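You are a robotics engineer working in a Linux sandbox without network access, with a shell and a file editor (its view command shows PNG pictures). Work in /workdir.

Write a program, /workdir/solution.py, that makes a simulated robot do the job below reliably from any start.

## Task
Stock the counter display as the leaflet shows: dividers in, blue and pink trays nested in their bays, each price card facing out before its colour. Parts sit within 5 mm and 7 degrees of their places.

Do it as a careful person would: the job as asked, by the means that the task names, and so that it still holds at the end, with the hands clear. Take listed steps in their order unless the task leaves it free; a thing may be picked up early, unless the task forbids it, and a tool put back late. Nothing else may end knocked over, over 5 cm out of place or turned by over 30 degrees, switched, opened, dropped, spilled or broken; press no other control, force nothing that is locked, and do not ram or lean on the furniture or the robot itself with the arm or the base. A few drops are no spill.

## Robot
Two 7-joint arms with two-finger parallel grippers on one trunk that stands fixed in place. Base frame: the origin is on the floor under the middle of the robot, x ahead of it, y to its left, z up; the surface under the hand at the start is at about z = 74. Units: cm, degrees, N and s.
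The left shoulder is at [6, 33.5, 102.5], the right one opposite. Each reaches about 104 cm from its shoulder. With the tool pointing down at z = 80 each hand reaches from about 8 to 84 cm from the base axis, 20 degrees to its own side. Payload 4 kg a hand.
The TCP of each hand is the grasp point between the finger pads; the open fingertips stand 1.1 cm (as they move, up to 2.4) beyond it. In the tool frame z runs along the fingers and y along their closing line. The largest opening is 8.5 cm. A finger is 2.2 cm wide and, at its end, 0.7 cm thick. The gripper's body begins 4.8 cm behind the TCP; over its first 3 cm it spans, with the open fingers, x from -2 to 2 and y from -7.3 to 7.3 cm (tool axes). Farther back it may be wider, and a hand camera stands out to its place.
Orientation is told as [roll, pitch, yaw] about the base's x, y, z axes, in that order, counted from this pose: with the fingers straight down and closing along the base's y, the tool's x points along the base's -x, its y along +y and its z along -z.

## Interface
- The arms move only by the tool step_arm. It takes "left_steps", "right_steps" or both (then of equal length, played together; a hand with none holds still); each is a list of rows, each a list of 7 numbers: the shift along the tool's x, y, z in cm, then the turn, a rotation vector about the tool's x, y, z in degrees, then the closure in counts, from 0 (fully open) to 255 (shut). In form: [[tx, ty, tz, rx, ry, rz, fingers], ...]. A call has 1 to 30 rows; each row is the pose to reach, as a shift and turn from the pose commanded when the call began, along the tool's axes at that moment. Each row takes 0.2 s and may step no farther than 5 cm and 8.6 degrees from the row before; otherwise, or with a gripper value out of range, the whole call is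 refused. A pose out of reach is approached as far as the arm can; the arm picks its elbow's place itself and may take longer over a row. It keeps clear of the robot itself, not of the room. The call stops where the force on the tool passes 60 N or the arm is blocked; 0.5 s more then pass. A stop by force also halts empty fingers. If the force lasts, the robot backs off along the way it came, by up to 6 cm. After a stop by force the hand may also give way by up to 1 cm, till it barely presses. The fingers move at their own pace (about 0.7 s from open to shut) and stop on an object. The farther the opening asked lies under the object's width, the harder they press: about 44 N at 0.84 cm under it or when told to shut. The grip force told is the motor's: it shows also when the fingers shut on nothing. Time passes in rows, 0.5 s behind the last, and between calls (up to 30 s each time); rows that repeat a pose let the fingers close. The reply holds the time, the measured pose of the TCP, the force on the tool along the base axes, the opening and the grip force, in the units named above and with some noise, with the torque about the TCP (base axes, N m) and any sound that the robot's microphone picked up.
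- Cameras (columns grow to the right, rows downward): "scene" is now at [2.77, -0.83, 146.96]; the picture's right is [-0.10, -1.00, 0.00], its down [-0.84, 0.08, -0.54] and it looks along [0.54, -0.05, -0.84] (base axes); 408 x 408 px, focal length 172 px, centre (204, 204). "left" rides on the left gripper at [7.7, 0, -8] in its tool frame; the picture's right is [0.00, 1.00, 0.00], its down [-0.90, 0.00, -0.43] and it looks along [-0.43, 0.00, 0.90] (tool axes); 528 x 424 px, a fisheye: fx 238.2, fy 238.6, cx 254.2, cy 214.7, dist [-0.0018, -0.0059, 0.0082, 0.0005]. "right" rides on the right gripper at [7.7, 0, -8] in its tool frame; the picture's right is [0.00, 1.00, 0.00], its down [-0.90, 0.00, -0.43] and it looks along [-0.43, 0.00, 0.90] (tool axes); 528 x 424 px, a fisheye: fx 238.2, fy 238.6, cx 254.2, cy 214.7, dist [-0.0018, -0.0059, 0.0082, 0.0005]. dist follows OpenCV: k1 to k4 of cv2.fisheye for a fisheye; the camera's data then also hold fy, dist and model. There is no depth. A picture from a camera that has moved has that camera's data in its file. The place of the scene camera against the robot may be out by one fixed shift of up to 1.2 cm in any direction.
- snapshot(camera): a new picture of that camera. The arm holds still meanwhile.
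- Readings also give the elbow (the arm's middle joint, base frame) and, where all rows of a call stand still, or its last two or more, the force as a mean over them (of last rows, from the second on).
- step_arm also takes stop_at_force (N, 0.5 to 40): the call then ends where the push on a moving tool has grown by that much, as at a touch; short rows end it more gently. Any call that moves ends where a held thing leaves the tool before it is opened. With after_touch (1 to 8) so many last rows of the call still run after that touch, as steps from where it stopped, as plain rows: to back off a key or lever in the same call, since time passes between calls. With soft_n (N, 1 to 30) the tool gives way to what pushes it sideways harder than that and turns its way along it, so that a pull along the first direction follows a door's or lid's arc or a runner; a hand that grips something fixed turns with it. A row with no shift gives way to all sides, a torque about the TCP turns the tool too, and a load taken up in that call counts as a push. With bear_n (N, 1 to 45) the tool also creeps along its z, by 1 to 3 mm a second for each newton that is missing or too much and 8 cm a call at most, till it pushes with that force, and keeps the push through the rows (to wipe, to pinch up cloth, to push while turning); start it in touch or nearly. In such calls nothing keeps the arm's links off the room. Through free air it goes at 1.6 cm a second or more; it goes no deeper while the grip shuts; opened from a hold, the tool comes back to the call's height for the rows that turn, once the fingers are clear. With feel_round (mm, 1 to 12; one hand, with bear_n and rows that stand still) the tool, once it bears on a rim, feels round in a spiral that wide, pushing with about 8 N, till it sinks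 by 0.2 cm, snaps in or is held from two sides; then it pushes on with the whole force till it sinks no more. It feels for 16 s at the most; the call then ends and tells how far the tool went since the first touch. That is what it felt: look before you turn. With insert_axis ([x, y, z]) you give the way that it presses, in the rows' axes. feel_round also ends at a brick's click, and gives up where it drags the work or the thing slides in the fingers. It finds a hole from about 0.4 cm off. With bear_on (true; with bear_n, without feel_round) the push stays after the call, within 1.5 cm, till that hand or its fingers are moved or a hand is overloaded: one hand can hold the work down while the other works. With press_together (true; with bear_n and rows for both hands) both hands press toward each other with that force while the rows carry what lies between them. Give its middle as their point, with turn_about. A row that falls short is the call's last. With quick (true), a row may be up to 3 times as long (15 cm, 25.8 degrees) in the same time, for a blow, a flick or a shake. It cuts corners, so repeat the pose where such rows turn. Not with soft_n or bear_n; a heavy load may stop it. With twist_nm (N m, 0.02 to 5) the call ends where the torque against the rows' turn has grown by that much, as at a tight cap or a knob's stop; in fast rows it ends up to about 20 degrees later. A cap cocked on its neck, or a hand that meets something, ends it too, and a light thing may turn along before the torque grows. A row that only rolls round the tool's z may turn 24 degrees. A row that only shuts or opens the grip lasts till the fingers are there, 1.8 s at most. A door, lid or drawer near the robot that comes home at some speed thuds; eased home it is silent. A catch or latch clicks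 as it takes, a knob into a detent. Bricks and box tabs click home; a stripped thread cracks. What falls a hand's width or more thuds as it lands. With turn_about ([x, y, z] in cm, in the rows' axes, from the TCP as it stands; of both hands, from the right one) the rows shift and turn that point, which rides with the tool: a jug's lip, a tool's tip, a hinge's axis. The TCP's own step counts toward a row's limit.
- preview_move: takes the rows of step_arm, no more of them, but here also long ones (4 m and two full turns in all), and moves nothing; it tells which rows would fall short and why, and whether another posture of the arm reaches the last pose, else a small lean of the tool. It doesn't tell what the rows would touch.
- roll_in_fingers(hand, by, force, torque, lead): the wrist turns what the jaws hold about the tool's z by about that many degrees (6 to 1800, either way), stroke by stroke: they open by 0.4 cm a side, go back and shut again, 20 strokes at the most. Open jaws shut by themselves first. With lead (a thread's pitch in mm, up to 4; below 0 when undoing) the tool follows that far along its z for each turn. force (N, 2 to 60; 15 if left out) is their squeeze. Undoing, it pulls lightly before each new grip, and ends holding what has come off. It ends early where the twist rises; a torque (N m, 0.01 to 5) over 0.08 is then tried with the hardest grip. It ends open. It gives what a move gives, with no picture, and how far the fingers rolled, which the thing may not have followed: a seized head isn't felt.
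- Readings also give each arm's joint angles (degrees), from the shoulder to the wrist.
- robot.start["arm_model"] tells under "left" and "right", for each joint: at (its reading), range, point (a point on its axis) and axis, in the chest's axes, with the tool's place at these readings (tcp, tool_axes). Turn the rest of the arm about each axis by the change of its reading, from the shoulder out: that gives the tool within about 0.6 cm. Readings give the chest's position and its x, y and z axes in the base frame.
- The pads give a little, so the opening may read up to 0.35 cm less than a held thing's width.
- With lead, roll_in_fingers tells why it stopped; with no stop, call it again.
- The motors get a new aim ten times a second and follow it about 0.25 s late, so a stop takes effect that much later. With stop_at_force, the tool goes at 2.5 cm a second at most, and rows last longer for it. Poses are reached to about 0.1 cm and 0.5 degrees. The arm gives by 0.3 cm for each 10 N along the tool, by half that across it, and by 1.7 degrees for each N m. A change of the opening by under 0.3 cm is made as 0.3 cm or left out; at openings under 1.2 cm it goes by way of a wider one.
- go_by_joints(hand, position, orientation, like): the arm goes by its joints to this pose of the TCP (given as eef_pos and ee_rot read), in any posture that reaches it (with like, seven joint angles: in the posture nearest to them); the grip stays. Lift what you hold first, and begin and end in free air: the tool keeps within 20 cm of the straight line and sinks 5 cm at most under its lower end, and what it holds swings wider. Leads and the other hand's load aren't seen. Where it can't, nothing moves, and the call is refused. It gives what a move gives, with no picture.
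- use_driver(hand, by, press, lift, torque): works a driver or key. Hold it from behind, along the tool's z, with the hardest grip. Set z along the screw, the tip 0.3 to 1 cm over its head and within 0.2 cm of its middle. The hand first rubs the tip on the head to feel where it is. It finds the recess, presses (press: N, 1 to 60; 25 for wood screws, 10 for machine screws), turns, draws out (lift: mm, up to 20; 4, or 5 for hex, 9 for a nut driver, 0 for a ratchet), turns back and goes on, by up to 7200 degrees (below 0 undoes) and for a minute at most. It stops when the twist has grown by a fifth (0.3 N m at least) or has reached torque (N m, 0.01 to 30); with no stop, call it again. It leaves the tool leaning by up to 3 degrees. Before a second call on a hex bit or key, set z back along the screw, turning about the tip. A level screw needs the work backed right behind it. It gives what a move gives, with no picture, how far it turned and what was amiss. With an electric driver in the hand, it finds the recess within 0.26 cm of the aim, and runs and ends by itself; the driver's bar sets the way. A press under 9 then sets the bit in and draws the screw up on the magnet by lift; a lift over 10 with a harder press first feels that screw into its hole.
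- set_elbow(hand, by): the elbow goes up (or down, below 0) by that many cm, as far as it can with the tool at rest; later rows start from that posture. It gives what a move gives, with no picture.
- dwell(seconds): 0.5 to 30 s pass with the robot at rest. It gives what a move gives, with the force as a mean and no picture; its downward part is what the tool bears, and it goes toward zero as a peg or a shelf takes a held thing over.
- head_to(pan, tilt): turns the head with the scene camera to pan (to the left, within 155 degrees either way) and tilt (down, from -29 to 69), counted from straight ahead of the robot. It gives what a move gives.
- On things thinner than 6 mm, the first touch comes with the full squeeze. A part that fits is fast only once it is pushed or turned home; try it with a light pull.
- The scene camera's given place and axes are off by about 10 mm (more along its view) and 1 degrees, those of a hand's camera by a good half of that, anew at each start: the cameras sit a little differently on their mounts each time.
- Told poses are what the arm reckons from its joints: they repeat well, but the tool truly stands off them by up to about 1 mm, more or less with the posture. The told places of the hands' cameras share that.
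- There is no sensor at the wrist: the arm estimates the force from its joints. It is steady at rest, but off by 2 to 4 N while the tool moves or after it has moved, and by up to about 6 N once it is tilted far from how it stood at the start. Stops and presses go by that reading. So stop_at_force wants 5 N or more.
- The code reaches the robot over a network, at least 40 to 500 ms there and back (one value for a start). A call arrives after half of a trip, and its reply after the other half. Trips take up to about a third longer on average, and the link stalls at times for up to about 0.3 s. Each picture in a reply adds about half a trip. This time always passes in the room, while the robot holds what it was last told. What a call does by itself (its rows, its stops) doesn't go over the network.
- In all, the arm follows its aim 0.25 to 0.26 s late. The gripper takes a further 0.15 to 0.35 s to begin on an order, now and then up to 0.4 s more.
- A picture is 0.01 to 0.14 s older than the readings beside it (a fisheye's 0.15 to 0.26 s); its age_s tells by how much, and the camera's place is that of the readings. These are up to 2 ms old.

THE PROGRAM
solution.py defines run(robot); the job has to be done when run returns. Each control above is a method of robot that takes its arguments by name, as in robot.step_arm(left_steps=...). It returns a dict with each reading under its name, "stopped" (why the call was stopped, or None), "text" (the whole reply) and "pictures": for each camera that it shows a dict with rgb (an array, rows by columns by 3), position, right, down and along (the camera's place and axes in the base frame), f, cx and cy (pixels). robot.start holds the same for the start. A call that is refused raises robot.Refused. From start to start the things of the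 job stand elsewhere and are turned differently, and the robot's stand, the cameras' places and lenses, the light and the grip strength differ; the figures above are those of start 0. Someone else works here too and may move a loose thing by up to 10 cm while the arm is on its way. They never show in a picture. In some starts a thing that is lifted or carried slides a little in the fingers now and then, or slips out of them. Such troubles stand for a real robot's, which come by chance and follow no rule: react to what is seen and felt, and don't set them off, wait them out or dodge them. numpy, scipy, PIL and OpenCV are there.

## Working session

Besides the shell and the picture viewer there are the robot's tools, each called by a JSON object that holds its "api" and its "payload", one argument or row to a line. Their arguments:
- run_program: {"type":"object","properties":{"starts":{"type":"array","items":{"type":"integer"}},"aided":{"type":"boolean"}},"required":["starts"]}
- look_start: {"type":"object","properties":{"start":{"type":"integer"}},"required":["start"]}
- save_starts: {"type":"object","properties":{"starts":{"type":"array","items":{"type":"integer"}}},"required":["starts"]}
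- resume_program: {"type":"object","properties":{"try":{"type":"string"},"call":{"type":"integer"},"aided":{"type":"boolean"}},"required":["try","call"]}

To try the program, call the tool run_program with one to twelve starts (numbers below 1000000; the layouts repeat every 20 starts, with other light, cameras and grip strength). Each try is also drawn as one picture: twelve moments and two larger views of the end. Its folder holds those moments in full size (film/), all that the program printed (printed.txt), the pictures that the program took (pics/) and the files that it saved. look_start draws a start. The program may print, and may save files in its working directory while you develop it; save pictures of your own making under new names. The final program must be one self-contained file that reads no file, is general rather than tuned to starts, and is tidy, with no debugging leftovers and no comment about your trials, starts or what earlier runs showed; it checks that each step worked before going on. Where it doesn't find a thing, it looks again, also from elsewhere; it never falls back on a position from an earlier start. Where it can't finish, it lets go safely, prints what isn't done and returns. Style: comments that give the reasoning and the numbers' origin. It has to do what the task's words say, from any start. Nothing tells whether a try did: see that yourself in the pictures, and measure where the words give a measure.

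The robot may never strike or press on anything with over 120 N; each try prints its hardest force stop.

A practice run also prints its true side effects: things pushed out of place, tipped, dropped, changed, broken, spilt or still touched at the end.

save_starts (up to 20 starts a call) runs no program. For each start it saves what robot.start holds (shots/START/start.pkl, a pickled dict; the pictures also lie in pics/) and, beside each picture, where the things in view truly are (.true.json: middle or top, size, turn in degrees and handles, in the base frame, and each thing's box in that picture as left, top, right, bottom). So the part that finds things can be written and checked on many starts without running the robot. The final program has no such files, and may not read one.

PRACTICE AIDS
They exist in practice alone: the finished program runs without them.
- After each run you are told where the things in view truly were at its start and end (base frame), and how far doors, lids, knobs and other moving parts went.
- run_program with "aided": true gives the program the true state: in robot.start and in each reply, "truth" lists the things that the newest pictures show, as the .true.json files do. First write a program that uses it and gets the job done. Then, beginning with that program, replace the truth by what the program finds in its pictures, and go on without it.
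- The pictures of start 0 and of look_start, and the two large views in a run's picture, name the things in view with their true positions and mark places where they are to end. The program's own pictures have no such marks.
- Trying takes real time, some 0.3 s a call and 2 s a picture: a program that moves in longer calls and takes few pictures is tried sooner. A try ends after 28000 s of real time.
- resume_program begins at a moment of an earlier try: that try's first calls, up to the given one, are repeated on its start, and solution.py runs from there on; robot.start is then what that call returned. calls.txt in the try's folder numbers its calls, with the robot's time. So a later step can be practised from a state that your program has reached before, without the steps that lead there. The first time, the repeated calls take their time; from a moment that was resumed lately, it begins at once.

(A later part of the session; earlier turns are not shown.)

View /workdir/v/a.png

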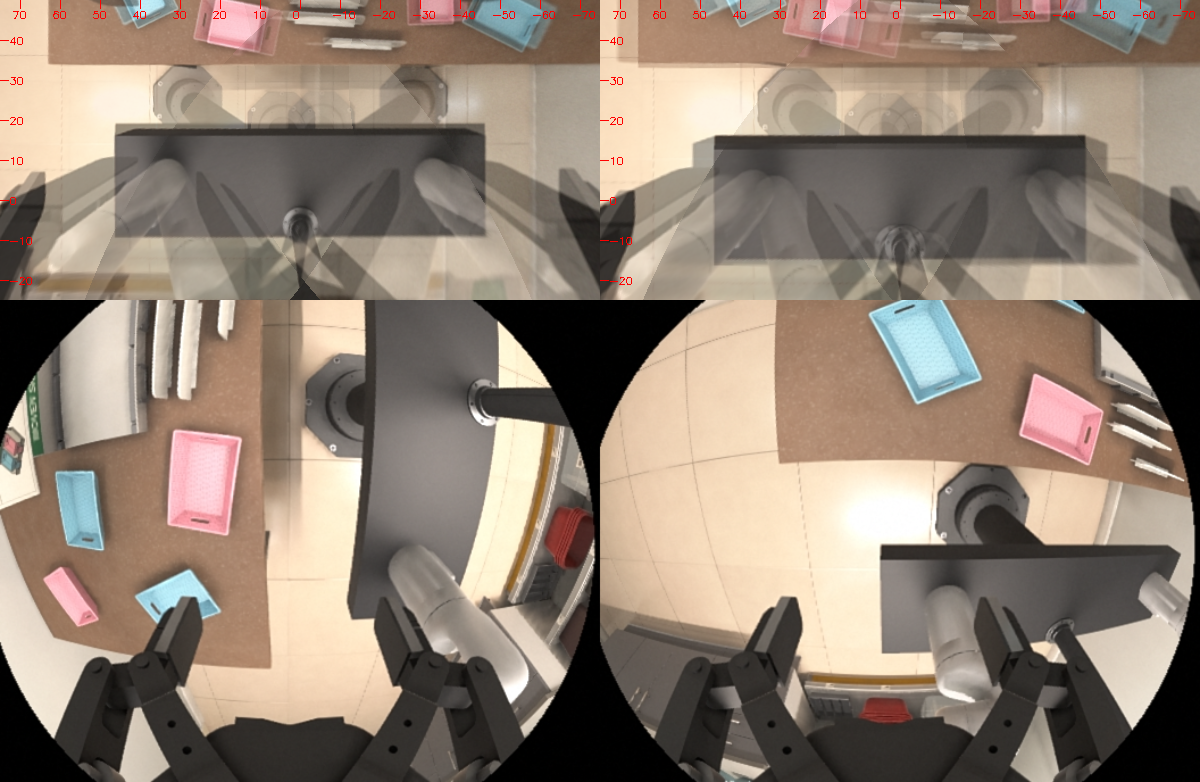

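```bash
cd /workdir; ls; wc -l src/*.py; cat build.sh; cat src/a_geometry.py src/b_vision.py
```

```text
__pycache__
a.txt
b.txt
build.sh
dev.py
ed.py
ev.sh
fit1.pkl
fit2.pkl
lg.sh
m.sh
mock.py
mont.py
off.py
old
pics
replay.py
runs
shots
solution.py
src
start0
t10.py
t11.py
t12.py
t13.py
t14.py
t15.py
t16.py
t17.py
t18.py
t19.py
t20.py
t21.py
t22.py
t23.py
t24.py
t25.py
t26.py
t27.py
t28.py
t29.py
t30.py
t31.py
t32.py
t5.py
t6.py
t7.py
t8.py
t9.py
tail_dev.py
tail_survey.py
truth.py
v
   64 src/a_geometry.py
  262 src/b_vision.py
   81 src/c_models.py
   74 src/d_search.py
  211 src/e_arm.py
  111 src/f_room.py
   87 src/g_parts.py
  203 src/h_survey.py
  132 src/i_plan.py
  233 src/j_job.py
   20 src/z_run.py
 1478 total
#!/bin/bash
# usage: build.sh [dev]  -> solution.py (dev appends the logging tail)
cd /workdir; cat src/[a-z]_*.py ${1:+tail_dev.py} > solution.py; python3 -m py_compile solution.py
import itertools

import cv2
import numpy as np
from numpy.lib.stride_tricks import sliding_window_view
from scipy.ndimage import gaussian_filter1d
from scipy.spatial import ConvexHull
from scipy.spatial.transform import Rotation
from scipy.stats import qmc

inv = np.linalg.inv
norm = np.linalg.norm


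# ---------------------------------------------------------------- poses (4 x 4 matrices; cm and degrees)

def pose(xyz=(0, 0, 0), turn=(0, 0, 0)):
    """The pose with this origin and this rotation vector."""
    T = np.eye(4)
    T[:3, :3] = Rotation.from_rotvec(np.asarray(turn, float), degrees=True).as_matrix()
    T[:3, 3] = xyz
    return T


def flat(x, y, z, yaw=0.0):
    return pose((x, y, z), (0, 0, yaw))


def shifted(T, by):
    """T moved along the base's axes."""
    return pose(by) @ T


def raised(T, height):
    return shifted(T, (0, 0, height))


def six(T):
    """Shift and rotation vector of a pose."""
    return np.r_[T[:3, 3], Rotation.from_matrix(T[:3, :3]).as_rotvec(degrees=True)]


def apply(T, points):
    return np.asarray(points, float) @ T[:3, :3].T + T[:3, 3]


def carried(poses, points):
    """The points at each of the poses (poses x points x 3)."""
    return np.einsum("nij,mj->nmi", poses[:, :3, :3], points) + poses[:, None, :3, 3]


def heading(T):
    return np.degrees(np.arctan2(T[1, 0], T[0, 0]))


def wrap(angle, period=360.0):
    return (angle + period / 2) % period - period / 2


def unit(v):
    return v / (norm(v, axis=-1, keepdims=True) + 1e-12)


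DOWN = np.diag([-1.0, 1.0, -1.0, 1.0])      # the tool's axes at orientation [0, 0, 0]


# ---------------------------------------------------------------- models and their fit to pictures

# Colours of level faces in the pictures, averaged over different lights.
TINTS = {"table": (98, 82, 70), "grey": (152, 150, 145), "blue": (116, 160, 177), "pink": (202, 138, 150),
         "green": (70, 110, 82), "wood": (135, 105, 76)}
UNKNOWN = (np.nan,) * 3      # colour of solids that only hide things


class Solid:
    """A convex, evenly coloured piece of a model."""

    def __init__(self, corners, colour):
        self.corners, self.colour = np.array(corners, float), np.array(colour, float)
        planes = ConvexHull(self.corners).equations
        self.planes = planes[np.unique(planes.round(5) + 0.0, axis=0, return_index=True)[1]]
        self.centre = self.corners.mean(0)
        self.radius = norm(self.corners - self.centre, axis=1).max()

    def edges(self):
        on = abs(self.corners @ self.planes[:, :3].T + self.planes[:, 3]) < 1e-4
        return [self.corners[[i, j]] for i, j in itertools.combinations(range(len(on)), 2) if (on[i] & on[j]).sum() > 1]


def box(xs, ys, zs, colour):
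    return Solid(list(itertools.product(xs, ys, zs)), colour)


def edge_samples(solids, spacing):
    """Points spaced along the solids' edges, and the edges' directions there."""
    samples = {}
    for a, b in (edge for solid in solids for edge in solid.edges()):
        count = int(norm(b - a) / spacing + 0.5)
        for k in range(count):
            point = a + (b - a) * (k + 0.5) / count
            samples[tuple(point.round(2))] = (point, unit(b - a))
    return np.array(list(samples.values())).transpose(1, 0, 2)


class Shape:
    """Solids for matching with pictures, and coarser hulls for keeping clear of things."""

    def __init__(self, solids, spacing, hulls=None):
        self.solids, self.hulls = solids, hulls or solids
        self.points, self.tangents = edge_samples(solids, spacing)
        self.outline = np.vstack([edge_samples(self.hulls, 2.0)[0], *(hull.corners for hull in self.hulls)])


class Body:
    """A shape at a pose."""
    count = itertools.count(1)

    def __init__(self, shape, T, name=""):
        self.shape, self.T, self.name, self.number = shape, T, name, next(Body.count)


def cast(bodies, origin, rays):
    """Distance to the first solid along each ray, its colour there and a number for that face (0 for the table).

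    Upright faces get about 60 % of the light.
    """
    depth, face = np.full(len(rays), np.inf), np.zeros(len(rays), int)
    colour = np.full((len(rays), 3), TINTS["table"], float)
    for body in bodies:
        start, local = apply(inv(body.T), origin), rays @ body.T[:3, :3]
        for number, solid in enumerate(body.shape.solids):
            to = solid.centre - start
            ahead = local @ to
            near = np.flatnonzero((to @ to - ahead ** 2 < solid.radius ** 2) & (ahead > -solid.radius))
            if not len(near):
                continue
            slope = local[near] @ solid.planes[:, :3].T + 1e-12
            t = -(solid.planes[:, :3] @ start + solid.planes[:, 3]) / slope
            entering = np.where(slope < 0, t, -np.inf)
            enter = entering.max(1)
            hit = (enter < np.where(slope > 0, t, np.inf).min(1)) & (enter > 0) & (enter < depth[near])
            up, plane = solid.planes[:, :3] @ body.T[2, :3], entering[hit].argmax(1)
            depth[near[hit]], face[near[hit]] = enter[hit], (body.number * 100 + number) * 100 + plane
            colour[near[hit]] = np.outer(0.6 + 0.4 * up[plane], solid.colour)
    return depth, colour, face


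class View:
    """A picture with its camera. `hiding` holds the bodies of the robot that are in its way."""

    def __init__(self, picture, arm=None):
        self.rgb = picture["rgb"].astype(np.float32)
        self.focal = np.array([picture["f"], picture.get("fy", picture["f"])])
        self.centre = np.array([picture["cx"], picture["cy"]])
        self.lens = picture.get("dist")
        self.told = pose(picture["position"])
        axes = np.array([picture["right"], picture["down"], picture["along"]]).T
        self.told[:3, :3] = Rotation.from_matrix(axes).as_matrix()
        self.arm, self.hiding, self.tints, self.light = arm, [], None, {}
        self.T = self.told @ arm.mount if arm else self.told

    def bent(self, angle):
        return angle * np.polyval([*self.lens[::-1], 1], angle ** 2)

    def project(self, points):
        p = apply(inv(self.T), points)
        off = norm(p[..., :2], axis=-1, keepdims=True) + 1e-12
        angle = np.minimum(np.arctan2(off, p[..., 2:]), 1.4)
        return self.centre + self.focal * p[..., :2] / off * (np.tan(angle) if self.lens is None else self.bent(angle))

    def rays(self, pixels):
        p = (pixels - self.centre) / self.focal
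        off = norm(p, axis=-1, keepdims=True) + 1e-12
        angle = np.arctan(off) if self.lens is None else off * off / self.bent(off)
        return np.concatenate([np.sin(angle) * p / off, np.cos(angle)], -1) @ self.T[:3, :3].T

    def shows(self, pixels, margin=3):
        """Which pixels lie in the picture; a fisheye's image circle is 250 px in radius."""
        inside = ((pixels > margin) & (pixels < np.array(self.rgb.shape[1::-1]) - 1 - margin)).all(-1)
        return inside if self.lens is None else inside & (norm(pixels - self.centre, axis=-1) < 246 - margin)

    def grid(self, step):
        return np.stack(np.meshgrid(*(np.arange(0, n, step) + (step - 1) / 2 for n in self.rgb.shape[1::-1])), -1)

    def learn_light(self, bodies, scene):
        """Notes how bright the larger faces round the bodies are: upright ones vary by a factor of two with the lamps."""
        pixels, near = self.grid(3), np.zeros(self.grid(3).shape[:2], np.uint8)
        for body in bodies:
            outline = self.project(apply(body.T, body.shape.outline)) / 3
            cv2.fillConvexPoly(near, cv2.convexHull(outline.astype(np.int32)), 1)
        near = cv2.dilate(near, np.ones((11, 11))).astype(bool) & self.shows(pixels)
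        thin = 1 + near.sum() // 2500
        _, colour, face = cast([*scene, *self.hiding], self.T[:3, 3], self.rays(pixels[near][::thin]))
        ratio = sample(self.rgb, pixels)[near][::thin].sum(1) / colour.sum(1)
        face, ratio = face[np.isfinite(ratio)], ratio[np.isfinite(ratio)]
        self.light = {number: np.clip(np.median(ratio[face == number]) / np.median(ratio), 0.5, 1.6)
                      for number, count in zip(*np.unique(face, return_counts=True)) if count > 5}

    def colours(self, scene, pixels):
        """The colours that the models predict at these pixels."""
        _, colour, face = cast(scene, self.T[:3, 3], self.rays(pixels.reshape(-1, 2)))
        numbers, which = np.unique(face, return_inverse=True)
        light = np.array([self.light.get(number, 1.0) for number in numbers])[which]
        return (colour * light[:, None]).reshape(*pixels.shape[:-1], 3)


def sample(image, pixels):
    pixels = pixels.astype(np.float32)
    return cv2.remap(image, pixels[..., 0], pixels[..., 1], cv2.INTER_LINEAR, borderMode=cv2.BORDER_REPLICATE)


class Matches:
    """For each edge point of a body that a view should show: how well the picture fits at each shift across the edge.

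    The colours across the edge are predicted by casting rays at the models, so close parallel edges (a plate is
    3 px thick) are matched as one pattern. Slopes of colour are compared, which makes the light's level irrelevant.
    """

    def __init__(self, view, body, scene, reach):
        self.view, self.body = view, body
        scene, eye = [body, *(other for other in scene if other is not body), *view.hiding], view.T[:3, 3]
        points, tangents = apply(body.T, body.shape.points), body.shape.tangents @ body.T[:3, :3].T
        pixels = view.project(points)
        along = (view.project(points + 0.01 * tangents) - pixels) / 0.01
        distance = norm(points - eye, axis=1)
        keep = view.shows(pixels, 6) & (norm(along, axis=1) * distance > 0.3 * view.focal[0])
        keep[keep] = cast(scene, eye, unit(points[keep] - eye))[0] > distance[keep] - 0.05
        self.index = np.flatnonzero(keep)
        points, pixels, along = points[keep], pixels[keep], unit(along[keep])
        across = along[:, ::-1] * [1, -1]

        pitch = 0.5 if reach <= 5 else 1.0                          # px between the samples of a profile
        offsets = (np.arange(-11, 11) + 0.5) * pitch
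        model = view.colours(scene, pixels[:, None] + offsets[:, None] * across[:, None])
        keep = norm(np.diff(model, axis=1)[:, 10], axis=1) > 12     # an edge needs contrast, and known colours
        keep &= np.isfinite(model).all((1, 2))
        self.index, self.points = self.index[keep], points[keep]
        pixels, along, across, model = pixels[keep], along[keep], across[keep], model[keep]

        extra = int(reach / pitch)
        self.shifts = np.arange(-extra, extra + 1) * pitch
        self.score = np.zeros((len(pixels), len(self.shifts)))
        self.gradient = np.stack([((view.project(self.points + 0.01 * axis) - pixels) * across).sum(1) / 0.01
                                  for axis in np.eye(3)], 1)        # px across the edge for each cm
        if not len(pixels):
            return
        offsets = (np.arange(-11 - extra, 11 + extra) + 0.5) * pitch
        line = pixels[:, None] + offsets[:, None] * across[:, None]
        seen = np.mean([sample(view.rgb, line + k * along[:, None]) for k in (-2, -1, 0, 1, 2)], axis=0)
        seen = gaussian_filter1d(np.diff(seen, axis=1), 1.0 if pitch < 1 else 1.5, axis=1)
        model = gaussian_filter1d(np.diff(model, axis=1), 2.0, axis=1, mode="constant")
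        window = np.exp(-0.5 * (np.arange(-10, 11) / 4.5) ** 2)
        seen = sliding_window_view(seen, 21, axis=1)
        model_power = np.einsum("nwc,w->n", model ** 2, window)[:, None]
        seen_power = np.einsum("nscw,w->ns", seen ** 2, window)
        floor = 0.02 * model_power + 4.0                            # keeps grain and faint texture from scoring
        self.score = np.einsum("nscw,nwc,w->ns", seen, model, window) / np.sqrt(model_power * (seen_power + floor))

    def nearest(self, expected, spread):
        """Shift and score of the best peak near the expected shifts."""
        left, middle, right = self.score[:, :-2], self.score[:, 1:-1], self.score[:, 2:]
        peak = (middle >= left) & (middle > right) & (middle > 0.5)
        shifts = self.shifts[1:-1] + (self.shifts[1] - self.shifts[0]) * np.where(
            peak, 0.5 * (right - left) / (2 * middle - left - right + 1e-9), 0)
        merit = peak * middle * np.exp(-0.5 * ((shifts - expected[:, None]) / spread) ** 2)
        best = np.arange(len(merit)), merit.argmax(1)
        return shifts[best], (peak * middle)[best]

    def agreeing(self):
        """Which of the edge points the picture shows where the model has them."""
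        shift, score = self.nearest(np.zeros(len(self.score)), 1.5)
        return (abs(shift) < 1.2) & (score > 0.55)


class Free:
    """Six unknowns of a fit: bodies or views shift and turn together by them, in one frame or each in its own.

    sigma (3 x cm, 3 x degrees) says how far that is likely to be.
    """

    def __init__(self, sigma, things, frame=None):
        self.sigma, self.things = np.array(sigma, float), things
        self.frames = [thing.T if frame is None else frame for thing in things]
        self.value = np.zeros(6)

    def slopes(self, matches):
        for thing, frame in zip(self.things, self.frames):
            if thing is matches.view or thing is matches.body:
                lever = np.cross(matches.points - frame[:3, 3], matches.gradient)
                slopes = np.hstack([matches.gradient @ frame[:3, :3], np.radians(lever @ frame[:3, :3])])
                return slopes if thing is matches.body else -slopes
        return np.zeros((len(matches.points), 6))

    def step(self, by):
        self.value = self.value + by
        for thing, frame in zip(self.things, self.frames):
            thing.T = frame @ pose(by[:3], by[3:]) @ inv(frame) @ thing.T


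SPREAD = 2 * qmc.Halton(6, scramble=False).random(25)[1:] - 1       # evenly spread guesses for six unknowns


def fit(views, bodies, scene, unknowns, reaches=(10, 4, 3)):
    """Moves the unknowns till the bodies' edges lie on those in the pictures; each round searches `reach` px."""
    stiffness = np.concatenate([free.sigma for free in unknowns]) ** -2.0
    scene = [*bodies, *(body for body in scene if body not in bodies)]
    for reach in reaches if views else ():
        for view in views:
            view.learn_light(bodies[:1], scene)
        matches = [Matches(view, body, scene, reach) for view in views for body in bodies]
        slopes = [np.hstack([free.slopes(m) for free in unknowns]) for m in matches]
        J, so_far = np.vstack(slopes), np.concatenate([free.value for free in unknowns])
        change = np.zeros(len(so_far))
        for spread in np.geomspace(reach, reach / 4, 6):
            shift, score = np.hstack([m.nearest(s @ change, spread) for m, s in zip(matches, slopes)])
            weight = 2.0 * score ** 4 / (1 + (2 * (shift - J @ change) / spread) ** 2) ** 2 / max(1.0, spread) ** 2
            normal = J.T @ (weight[:, None] * J) + np.diag(stiffness)
            change = np.linalg.solve(normal, J.T @ (weight * shift) - stiffness * so_far)
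        for free, by in zip(unknowns, change.reshape(-1, 6)):
            free.step(by)


def agreement(views, body, scene):
    """The share of the body's visible edge points that the pictures confirm."""
    found = [point for view in views for point in Matches(view, body, scene, 3).agreeing()]
    return sum(found) / max(len(found), 8)
```

```bash
cd /workdir; cat src/c_models.py src/d_search.py src/e_arm.py
```

```text
# ---------------------------------------------------------------- the things (sizes measured in close-up pictures)

DECK, RAIL = 2.2, 3.4       # heights of the display's deck and of its slotted rails
SLOTS = (-12.8, 0.0, 12.8)
BAYS = {"blue": 6.4, "pink": -6.4}      # the leaflet has blue on the left, as seen from the front
CHANNEL_X, CHANNEL_FLOOR, CHANNEL_TOP = -10.06, 0.6, 2.76       # where the cards stand
NEST = 0.6                  # rise from one nested tray to the next


def display_shape():
    """Origin under the middle of the deck, x toward the header."""
    wall, rail, channel = (165, 163, 158), (105, 105, 108), (75, 75, 78)
    width = (-14.5, 14.5)
    header = box((9.6, 9.85), width, (0, 10), wall)
    solids = [box((-9.6, 9.6), width, (0, DECK), TINTS["grey"]), box((-9.85, -9.6), width, (0, RAIL), wall), header,
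              box((9.58, 9.6), (-14.3, 14.3), (7.1, 9.9), TINTS["green"])]
    ends = [-14.5, *(y + side * 0.35 for y in SLOTS for side in (-1, 1)), 14.5]
    solids += [box(xs, ys, (DECK, RAIL), rail) for xs in ((-9.6, -8.5), (8.5, 9.6)) for ys in zip(ends[::2], ends[1::2])]
    for y in BAYS.values():
        solids.append(box((-10.45, -9.85), (y - 2.5, y + 2.5), (0.2, 1.03), channel))
        for side in (-1, 1):
            solids += [box((-10.3, -9.85), (y + side * 3.13, y + side * 3.31), (0.2, CHANNEL_TOP), channel),
                       box((-10.45, -10.3), (y + side * 2.5, y + side * 3.31), (0.2, CHANNEL_TOP), channel)]
    return Shape(solids, 0.6, [box((-10.45, 9.85), width, (0, RAIL), wall), header])


def divider_shape():
    """Origin under the middle of the foot, x along the plate."""
    outline = (9.45, 0), (9.45, 4), (9.15, 4.7), (8.45, 5)
    plate = Solid([(side * x, y, z) for side in (-1, 1) for y in (-0.15, 0.15) for x, z in outline], (205, 203, 198))
    return Shape([plate, box((-7.5, 7.5), (-0.9, 0.9), (0, 0.2), (170, 168, 162))], 0.45)


def tray_shape(tint):
    """Origin under the middle of the floor, x along the tray. The walls slope by 28 degrees up to a bead."""
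    colour = np.array(TINTS[tint])
    solids = [box((-5.8, 5.8), (-3.36, 3.36), (0, 0.15), colour)]
    ring = [(1, 1), (-1, 1), (-1, -1), (1, -1)]
    for pair in zip(ring, ring[1:] + ring[:1]):
        solids += [Solid([(sx * (x - d), sy * (y - d), z) for sx, sy in pair for d in (0, 0.2)
                          for x, y, z in ((5.8, 3.36, 0), (7.7, 5.2, 3.6))], colour),
                   Solid([(sx * (7.75 - d), sy * (5.25 - d), z) for sx, sy in pair for d in (0, 0.3) for z in (3.4, 3.7)],
                         1.1 * colour)]
    outline = (5.8, 3.36, 0), (7.8, 5.3, 3.4), (7.8, 5.3, 3.7)
    return Shape(solids, 0.6, [Solid([(sx * x, sy * y, z) for sx, sy in ring for x, y, z in outline], colour)])


def card_shape(tint):
    """Origin in the middle of the lower edge; the printed face looks along -x and is cream below a coloured band."""
    body = box((-0.08, 0.08), (-2.85, 2.85), (0, 4.6), 1.1 * np.array(TINTS[tint]))
    return Shape([body, box((-0.09, -0.08), (-2.85, 2.85), (0, 3.24), (230, 218, 195))], 0.25, [body])


def block_shape():
    """The wooden stand of the cards, with two slots across x."""
    wood, width = TINTS["wood"], (-3.75, 3.75)
    ribs = [box((x + side * 0.16, x + side * 1.35), width, (0.8, 2), wood) for x in (-2.5, 2.5) for side in (-1, 1)]
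    return Shape([box((-3.85, 3.85), width, (0, 0.8), wood), *ribs], 0.5, [box((-3.85, 3.85), width, (0, 2), wood)])


DISPLAY, BLOCK = display_shape(), block_shape()
LEAFLET = Shape([Solid([(x + d, y, z) for d in (0, 0.3) for y in (-21, 21) for x, z in ((-4, 0), (9.7, 26.4))],
                       (190, 186, 175))], 1.0)      # an A3 board that leans back by 28 degrees
CARTON = Shape([box((-7.5, 7.5), (-15, 9.5), (0, 13), UNKNOWN)], 3.0)       # oversize: it is only placed by its colour
# The display stands in the middle of a table in a corner of the room; the arms keep inside its right and back edges.
TABLE_FRONT = -27.0
WALLS = Shape([box((-90, 60), (-99, -68), (0, 99), UNKNOWN), box((43, 60), (-99, 99), (0, 99), UNKNOWN)], 50.0)


def gripper_shape(opening):
    """What the gripper hides from its own camera, in the tool frame. The tips draw back as the fingers open."""
    inner, tip = opening / 2, np.interp(opening, (0, 4, 8.5), (2.5, 2.3, 1.3))
    solids = [box((-3.8, 3.8), (-3.8, 3.8), (-9, -6.0), UNKNOWN)]
    for side in (-1, 1):
        pad = [(inner - 0.1, tip), (inner + 0.9, tip), (inner + 1.5, tip - 0.7), (inner + 1.5, tip - 4), (inner - 0.1, tip - 4)]
        links = [(inner, tip - 3.9), (inner + 3.1, tip - 4.1), (7.0, -6.8), (1, -8), (0.5 * inner, tip - 6.5)]
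        solids += [Solid([(x, side * y, z) for x in (-half, half) for y, z in outline], UNKNOWN)
                   for outline, half in ((pad, 1.2), (links, 1.5))]
    return Shape(solids, 3.0)


# ---------------------------------------------------------------- finding things by their colour

CELL = 0.4      # cm per cell of the maps of the table
TABLE = 74.0    # its nominal height
TABLE_AREA = ((12, 108), (-80, 72))


def chroma(rgb):
    rgb = np.asarray(rgb, np.float32) + 2
    return np.log(rgb[..., [0, 2]] / rgb[..., [1]])


def tint_shares(view):
    """For each tint, how much each pixel has of it; and which pixels count (not the robot's own hand)."""
    pixels = view.grid(4)
    hidden = np.isfinite(cast(view.hiding, view.T[:3, 3], view.rays(pixels.reshape(-1, 2)))[0])
    free = cv2.resize((view.shows(pixels) & ~hidden.reshape(pixels.shape[:2])).astype(np.float32), view.rgb.shape[1::-1])
    smooth = cv2.GaussianBlur(view.rgb, (0, 0), 0.7)
    # The bare table is darker than the things on it, so the commonest darker colour tells the picture's colour cast.
    spots = view.project(np.stack(np.meshgrid(np.arange(36, 80), np.arange(-60, 60), TABLE), -1)[:, :, 0])
    seen = np.vstack([TINTS["table"], sample(smooth, spots)[view.shows(spots) & (sample(free, spots) > 0.9)]])
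    bare = chroma(seen[seen.sum(1) <= np.median(seen.sum(1))])
    brown = np.median(bare, axis=0)
    for _ in range(6):
        weight = np.exp(-0.5 * ((bare - brown) ** 2).sum(1) / 0.05 ** 2) + 1e-9
        brown = weight @ bare / weight.sum()
    colours = chroma(smooth) + chroma(TINTS["table"]) - brown
    nearness = {name: np.exp(-norm(colours - chroma(tint), axis=-1) / 0.03) for name, tint in TINTS.items()}
    total = sum(nearness.values())
    nearness["any"] = total - nearness["table"]
    return {name: (free * near / total).astype(np.float32) for name, near in nearness.items()}, free


def tint_map(views, tint, points):
    """How surely each point lies in a thing of this tint: all views that show the point must show the tint there."""
    share, count = np.zeros(points.shape[:2]), np.zeros(points.shape[:2])
    for view in views:
        view.tints = view.tints or tint_shares(view)
        pixels = view.project(points)
        weight = view.shows(pixels) * unit(view.T[:3, 3] - points)[..., 2] ** 2     # steep views are seldom blocked
        share += weight * sample(view.tints[0][tint], pixels)
        count += weight * sample(view.tints[1], pixels)
    return ((share / (count + 0.05)) ** 3).astype(np.float32)


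def candidates(views, patches, table, yaws, area=TABLE_AREA, sides=((1, 0), (0, -1), (0, 1), (-1, 0))):
    """Level poses, best first, at which the patches show their tints and the strips beside them do not.

    A patch is a level rectangle about the thing's origin: (tint, height, half length in x, half length in y).
    """
    xs, ys = (np.arange(*span, CELL) for span in area)
    maps = [tint_map(views, tint, np.stack(np.meshgrid(xs, ys, table + height, indexing="ij"), -1)[:, :, 0])
            for tint, height, *_ in patches]
    best, best_yaw = np.full((len(xs), len(ys)), -1.0), np.zeros((len(xs), len(ys)))
    for yaw in yaws:
        score = 0
        for tints, (_, _, *halves) in zip(maps, patches):
            size = int((norm(halves) + 2.5) / CELL)
            local = np.stack(np.mgrid[-size:size + 1, -size:size + 1], -1) * CELL @ flat(0, 0, 0, yaw)[:2, :2]

            def mean(middle, extent):
                kernel = np.clip(0.5 + (extent - abs(local - middle)).min(-1) / CELL, 0, 1)
                return cv2.filter2D(tints, -1, kernel / kernel.sum(), borderType=cv2.BORDER_REPLICATE)

            strips = [mean(np.multiply(side, np.add(halves, 1.1)), np.where(side, 0.5, halves)) for side in sides]
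            score += mean(0, np.array(halves)) - 0.5 * (np.max(strips, 0) + np.mean(strips, 0))
        best_yaw[score > best] = yaw
        best = np.maximum(best, score)
    best = (best / len(patches)).astype(np.float32)
    peaks = np.argwhere((best == cv2.dilate(best, np.ones((9, 9)))) & (best > 0.08))
    peaks = peaks[np.argsort(-best[tuple(peaks.T)])]
    return [(best[i, j], flat(xs[i], ys[j], table, best_yaw[i, j])) for i, j in peaks]


# ---------------------------------------------------------------- arms

class Trouble(Exception):
    """A step did not go as planned."""


class NoWay(Trouble):
    """No path to a pose is both clear and within reach; nothing has moved."""


# The hand camera's told place in the tool frame; it looks 25.5 degrees toward the fingers.
CAMERA = pose((7.7, 0, -8)) @ pose(turn=(0, -25.5, 0)) @ pose(turn=(0, 0, 90))
UPPER_ARM, FOREARM, WRIST = 42.1, 31.4, 31.0       # link lengths from the arm model; WRIST is joint 6 to the TCP
SPAN = UPPER_ARM + FOREARM                         # shoulder to wrist of the straight arm
# Paths keep a little inside the joints' ends. Joint 3 also stays under 90 degrees and joint 6 keeps its sign:
# otherwise shoulder or wrist flip over, and the arm is left jammed against its ends.
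JOINT_RANGE = np.array([(-150, 150), (-60, 120), (-85, 85), (6, 143), (-165, 165), (8, 115), (-172, 172)]).T


def tool_pose(xyz, yaw, lean=0.0):
    """Tool pose with the fingers down, turned by yaw, then leant so that the camera looks farther ahead."""
    return flat(*xyz, yaw) @ pose(turn=(0, -lean, 0)) @ DOWN


def aimed(target, distance, yaw, lean):
    """Tool pose that puts the target on the camera's axis at this distance."""
    T = tool_pose((0, 0, 0), yaw, lean)
    return shifted(T, np.asarray(target) - apply(T @ CAMERA, (0, 0, distance)))


def yaw_and_tilt(T):
    """Splits the tool's orientation into a turn about the vertical and a tilt in the turned axes."""
    axis = np.cross([0, 0, -1], T[:3, 2])
    tilt = unit(axis) * np.degrees(np.arctan2(norm(axis), -T[2, 2]))
    yaw = heading(pose(turn=-tilt) @ T @ DOWN)
    return yaw, apply(flat(0, 0, 0, -yaw), tilt)


def line(start, goal, step=3.5, turn_step=8.0, spin=0, bow=(0, 0, 0)):
    """Rows from one pose to another, eased at both ends. A held thing that is level at both ends stays level.

    `spin` adds a full turn about the vertical and `bow` bends the line by that much at its middle.
    """
    (yaw0, tilt0), (yaw1, tilt1) = yaw_and_tilt(start), yaw_and_tilt(goal)
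    turn, shift = wrap(yaw1 - yaw0) + spin, goal[:3, 3] - start[:3, 3]
    steps = max((norm(shift) + 4 * norm(bow)) / step, (abs(turn) + norm(tilt1 - tilt0)) / turn_step, 0.1)
    t = np.linspace(0, 1, 1 + int(np.ceil(1.3 * steps)))[1:, None]
    t -= 0.28 * np.sin(2 * np.pi * t) / (2 * np.pi)
    path = np.tile(np.eye(4), (len(t), 1, 1))
    path[:, :3, 3] = start[:3, 3] + t * shift + 4 * t * (1 - t) * bow
    path[:, :3, :3] = (Rotation.from_rotvec((yaw0 + t * turn) * [0, 0, 1], degrees=True)
                       * Rotation.from_rotvec(tilt0 + t * (tilt1 - tilt0), degrees=True)).as_matrix()
    return path @ DOWN


def hand_spheres(opening):
    """Rows of x, y, z and radius that cover the hand in the tool frame, from the fingertips up to the wrist."""
    inner, tip = opening / 2, np.interp(opening, (0, 4, 8.5), (2.4, 2.2, 1.1))
    finger = [(x, inner + r, tip - back, r) for x in (-0.7, 0.7) for back, r in ((0.35, 0.4), (1.3, 0.65), (2.8, 0.65))]
    side = np.array([*finger, (0, inner + 2.1, tip - 4.9, 1.3), (0, 5.6, -6.6, 1.5), (5, 2.5, -15.5, 3)])
    middle = [(8.3, 0, -9.7, 2.4), (-4.2, 0, -9.9, 2.8), (0, 0, -9, 4), *((0, 0, -z, 4.8) for z in (14, 20, 26, WRIST))]
    return np.vstack([side, side * [1, -1, 1, 1], middle])


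class Arm:
    def __init__(self, robot, name):
        self.robot, self.name = robot, name
        self.side = 1 if name == "left" else -1
        self.shoulder = np.array([6.0, 33.5 * self.side, 102.5])
        self.mount = np.eye(4)      # the camera's true place against its told one
        self.asked = 8.5            # the opening sent with each row
        model, chest = robot.start["arm_model"][name], robot.start["chest position"]
        self.zero, self.axes, self.pivots = np.array(model["at"]), unit(np.array(model["axis"])), np.add(model["point"], chest)
        self.zero_tool = pose(np.add(model["tcp"], chest))
        self.zero_tool[:3, :3] = np.transpose(model["tool_axes"])
        self.twists = np.zeros((7, 4, 4))
        self.twists[:, :3, :3] = np.cross(np.eye(3), self.axes[:, None])
        self.twists[:, :3, 3] = np.cross(self.pivots, self.axes)
        self.read(robot.start)
        self.sent = self.tool       # the pose last commanded, which the rows count from

    def read(self, reply):
        self.tool = pose(reply[self.name + "_eef_pos"])
        self.tool[:3, :3] = Rotation.from_euler("xyz", reply[self.name + "_ee_rot"], degrees=True).as_matrix()
        self.tool = self.tool @ DOWN
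        self.opening = reply[self.name + "_opening"]
        self.joints = np.array(reply[self.name + "_joint angles"])
        self.elbow = np.array(reply[self.name + "_elbow"])
        self.stopped = reply.get("stopped")

    def high_elbows(self, poses):
        """The wrist, and the elbow at its highest, for these tool poses."""
        wrist = poses[:, :3, 3] - WRIST * poses[:, :3, 2]
        span = norm(wrist - self.shoulder, axis=1, keepdims=True)
        along = (wrist - self.shoulder) / span
        rise = np.arccos(np.clip((span ** 2 + UPPER_ARM ** 2 - FOREARM ** 2) / (2 * UPPER_ARM * span), -1, 1))
        up = unit([0, 0, 1] - along[:, 2:] * along)
        return wrist, self.shoulder + UPPER_ARM * (np.cos(rise) * along + np.sin(rise) * up)

    def strain(self, poses):
        """A quick cost that grows as poses near the arm's limits, with a high elbow; infinite if out of reach.

        Joint 4 folds to a span of 25 cm; `bend` is joint 6 and `twist` is joint 7.
        """
        poses = np.asarray(poses)
        wrist, elbow = self.high_elbows(poses)
        x, y, z = np.einsum("nij,ni->jn", poses[:, :3, :3], wrist - elbow)
        span, bend, twist = norm(wrist - self.shoulder, axis=1), *np.degrees(np.arctan2([np.hypot(x, y), abs(y)], [z, x]))
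        spare = np.array([SPAN - span.max(), span.min() - 25, (118 - bend.max()) / 5])
        if spare.min() < 0:
            return np.inf
        return (2 / (spare + 0.05)).sum() + max(0, 25 - bend.min()) / 6 + max(0, twist.max() - 145) / 15

    def follow(self, joints, poses):
        """Predicts a path: the joints at its end, the elbow along it and a cost. None if it leaves the joints' range.

        The arm takes the least joint motion that moves the tool as asked; so reckoned, the joints come out within 2 degrees.
        """
        low, high = np.minimum(JOINT_RANGE[0], joints - 1), np.maximum(JOINT_RANGE[1], joints + 1)
        spare, elbows = np.inf, []
        for T in poses:
            angles = np.radians(joints - self.zero)[:, None, None]
            turns = np.eye(4) + np.sin(angles) * self.twists + (1 - np.cos(angles)) * self.twists @ self.twists
            links = np.array(list(itertools.accumulate(turns, np.matmul)))
            tool = links[-1] @ self.zero_tool
            axes, pivots = (np.einsum("nij,nj->ni", links[:, :3, :3], each) for each in (self.axes, self.pivots))
            J = np.hstack([np.cross(axes, tool[:3, 3] - pivots - links[:, :3, 3]), axes]).T
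            error = np.r_[T[:3, 3] - tool[:3, 3], np.cross(tool[:3, :3].T, T[:3, :3].T).sum(0) / 2]
            joints = joints + np.degrees(J.T @ np.linalg.solve(J @ J.T + 1e-6 * np.eye(6), error))
            spare = np.minimum(spare, np.minimum(joints - low, high - joints))
            if spare.min() < 0:
                return None
            elbows.append(pivots[3] + links[3, :3, 3])
        return joints, np.array(elbows), (15 / (spare + 3)).sum()

    def rows(self, poses):
        """The poses as rows. Their rotation vectors run on past half a turn, or the wrist would be wound back."""
        closure = np.interp(self.asked, (0, 0.8, 1.9, 5.2, 8.5), (255, 230, 200, 100, 0))       # as measured
        rows = [np.zeros(7)]
        for T in poses:
            row = six(inv(self.sent) @ T)
            turns = row[3:] + 360 * np.arange(-2, 3)[:, None] * unit(row[3:])
            rows.append(np.r_[row[:3], turns[norm(turns - rows[-1][3:6], axis=1).argmin()], closure])
        return {self.name + "_steps": np.array(rows[1:]).tolist()}

    def reaches(self, poses):
        """Asks the robot whether the arm would get through these poses, from where it is now."""
        try:
            return "every row is in reach" in self.robot.preview_move(**self.rows(poses))["text"]
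        except self.robot.Refused:
            return False

    def drawn_in(self, T, slack=1.7):
        """T, moved toward the shoulder on its level if it is out of reach."""
        out = T[:3, 3] - WRIST * T[:3, 2] - self.shoulder
        excess = max(0.0, norm(out[:2]) - np.sqrt((SPAN - slack) ** 2 - out[2] ** 2))
        return shifted(T, -excess * unit(out * [1, 1, 0]))

    def spheres(self, poses, opening, elbows=None):
        """Centres (poses x spheres x 3) and radii of spheres that cover the hand and the forearm."""
        hand = hand_spheres(opening)
        wrist, elbow = self.high_elbows(poses)
        forearm = wrist[:, None] + np.linspace(0.2, 1, 5)[:, None] * ((elbow if elbows is None else elbows) - wrist)[:, None]
        return np.hstack([carried(poses, hand[:, :3]), forearm]), np.r_[hand[:, 3], [5.5] * 5]

    def play(self, poses, hold=0, **options):
        """Runs through tool poses, 30 to a call. False if the arm was stopped or fell short."""
        poses = [*poses, *[poses[-1]] * hold]
        for first in range(0, len(poses), 30):
            batch = poses[first:first + 30]
            try:
                reply = self.robot.step_arm(**self.rows(batch), **options)
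            except self.robot.Refused as refusal:
                raise Trouble("a move was refused: %s" % refusal)
            self.read(reply)
            if reply["stopped"] or "out of reach" in reply["text"]:
                self.sent = self.tool
                return False
            # The pose reached scatters by 0.7 mm and 0.3 degrees about the commanded one, so small misses count in part.
            miss = six(inv(batch[-1]) @ self.tool)
            self.sent = batch[-1] @ pose(0.3 * miss[:3], 0.3 * miss[3:]) if norm(miss[:3]) < 0.25 else self.tool
        return True

    def move(self, goal, step=3.5, hold=0, **options):
        return self.play(line(self.sent, goal, step), hold, **options)

    def grip(self, opening):
        self.asked = opening
        self.play([self.sent], hold=3)

    def raise_elbow(self):
        """The elbow drifts sideways from move to move; 0.6 cm under its top it has swung by about 12 degrees."""
        if self.high_elbows(self.tool[None])[1][0, 2] - self.elbow[2] > 0.6:
            try:
                self.read(self.robot.set_elbow(hand=self.name, by=30))
            except self.robot.Refused:
                pass        # ways are planned from the joints as they stand

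    def holds(self):
        """The fingers read 0.17 cm on a card, 0.26 on a divider, 0.4 on a tray's rim and 0 on nothing."""
        return self.asked == 0 and 0.07 < self.opening < 0.8

    def gripper(self):
        return Body(gripper_shape(self.opening), self.tool)

    def look(self):
        view = View(self.robot.snapshot(camera=self.name)["pictures"][self.name], self)
        view.hiding = [self.gripper()]
        return view
```

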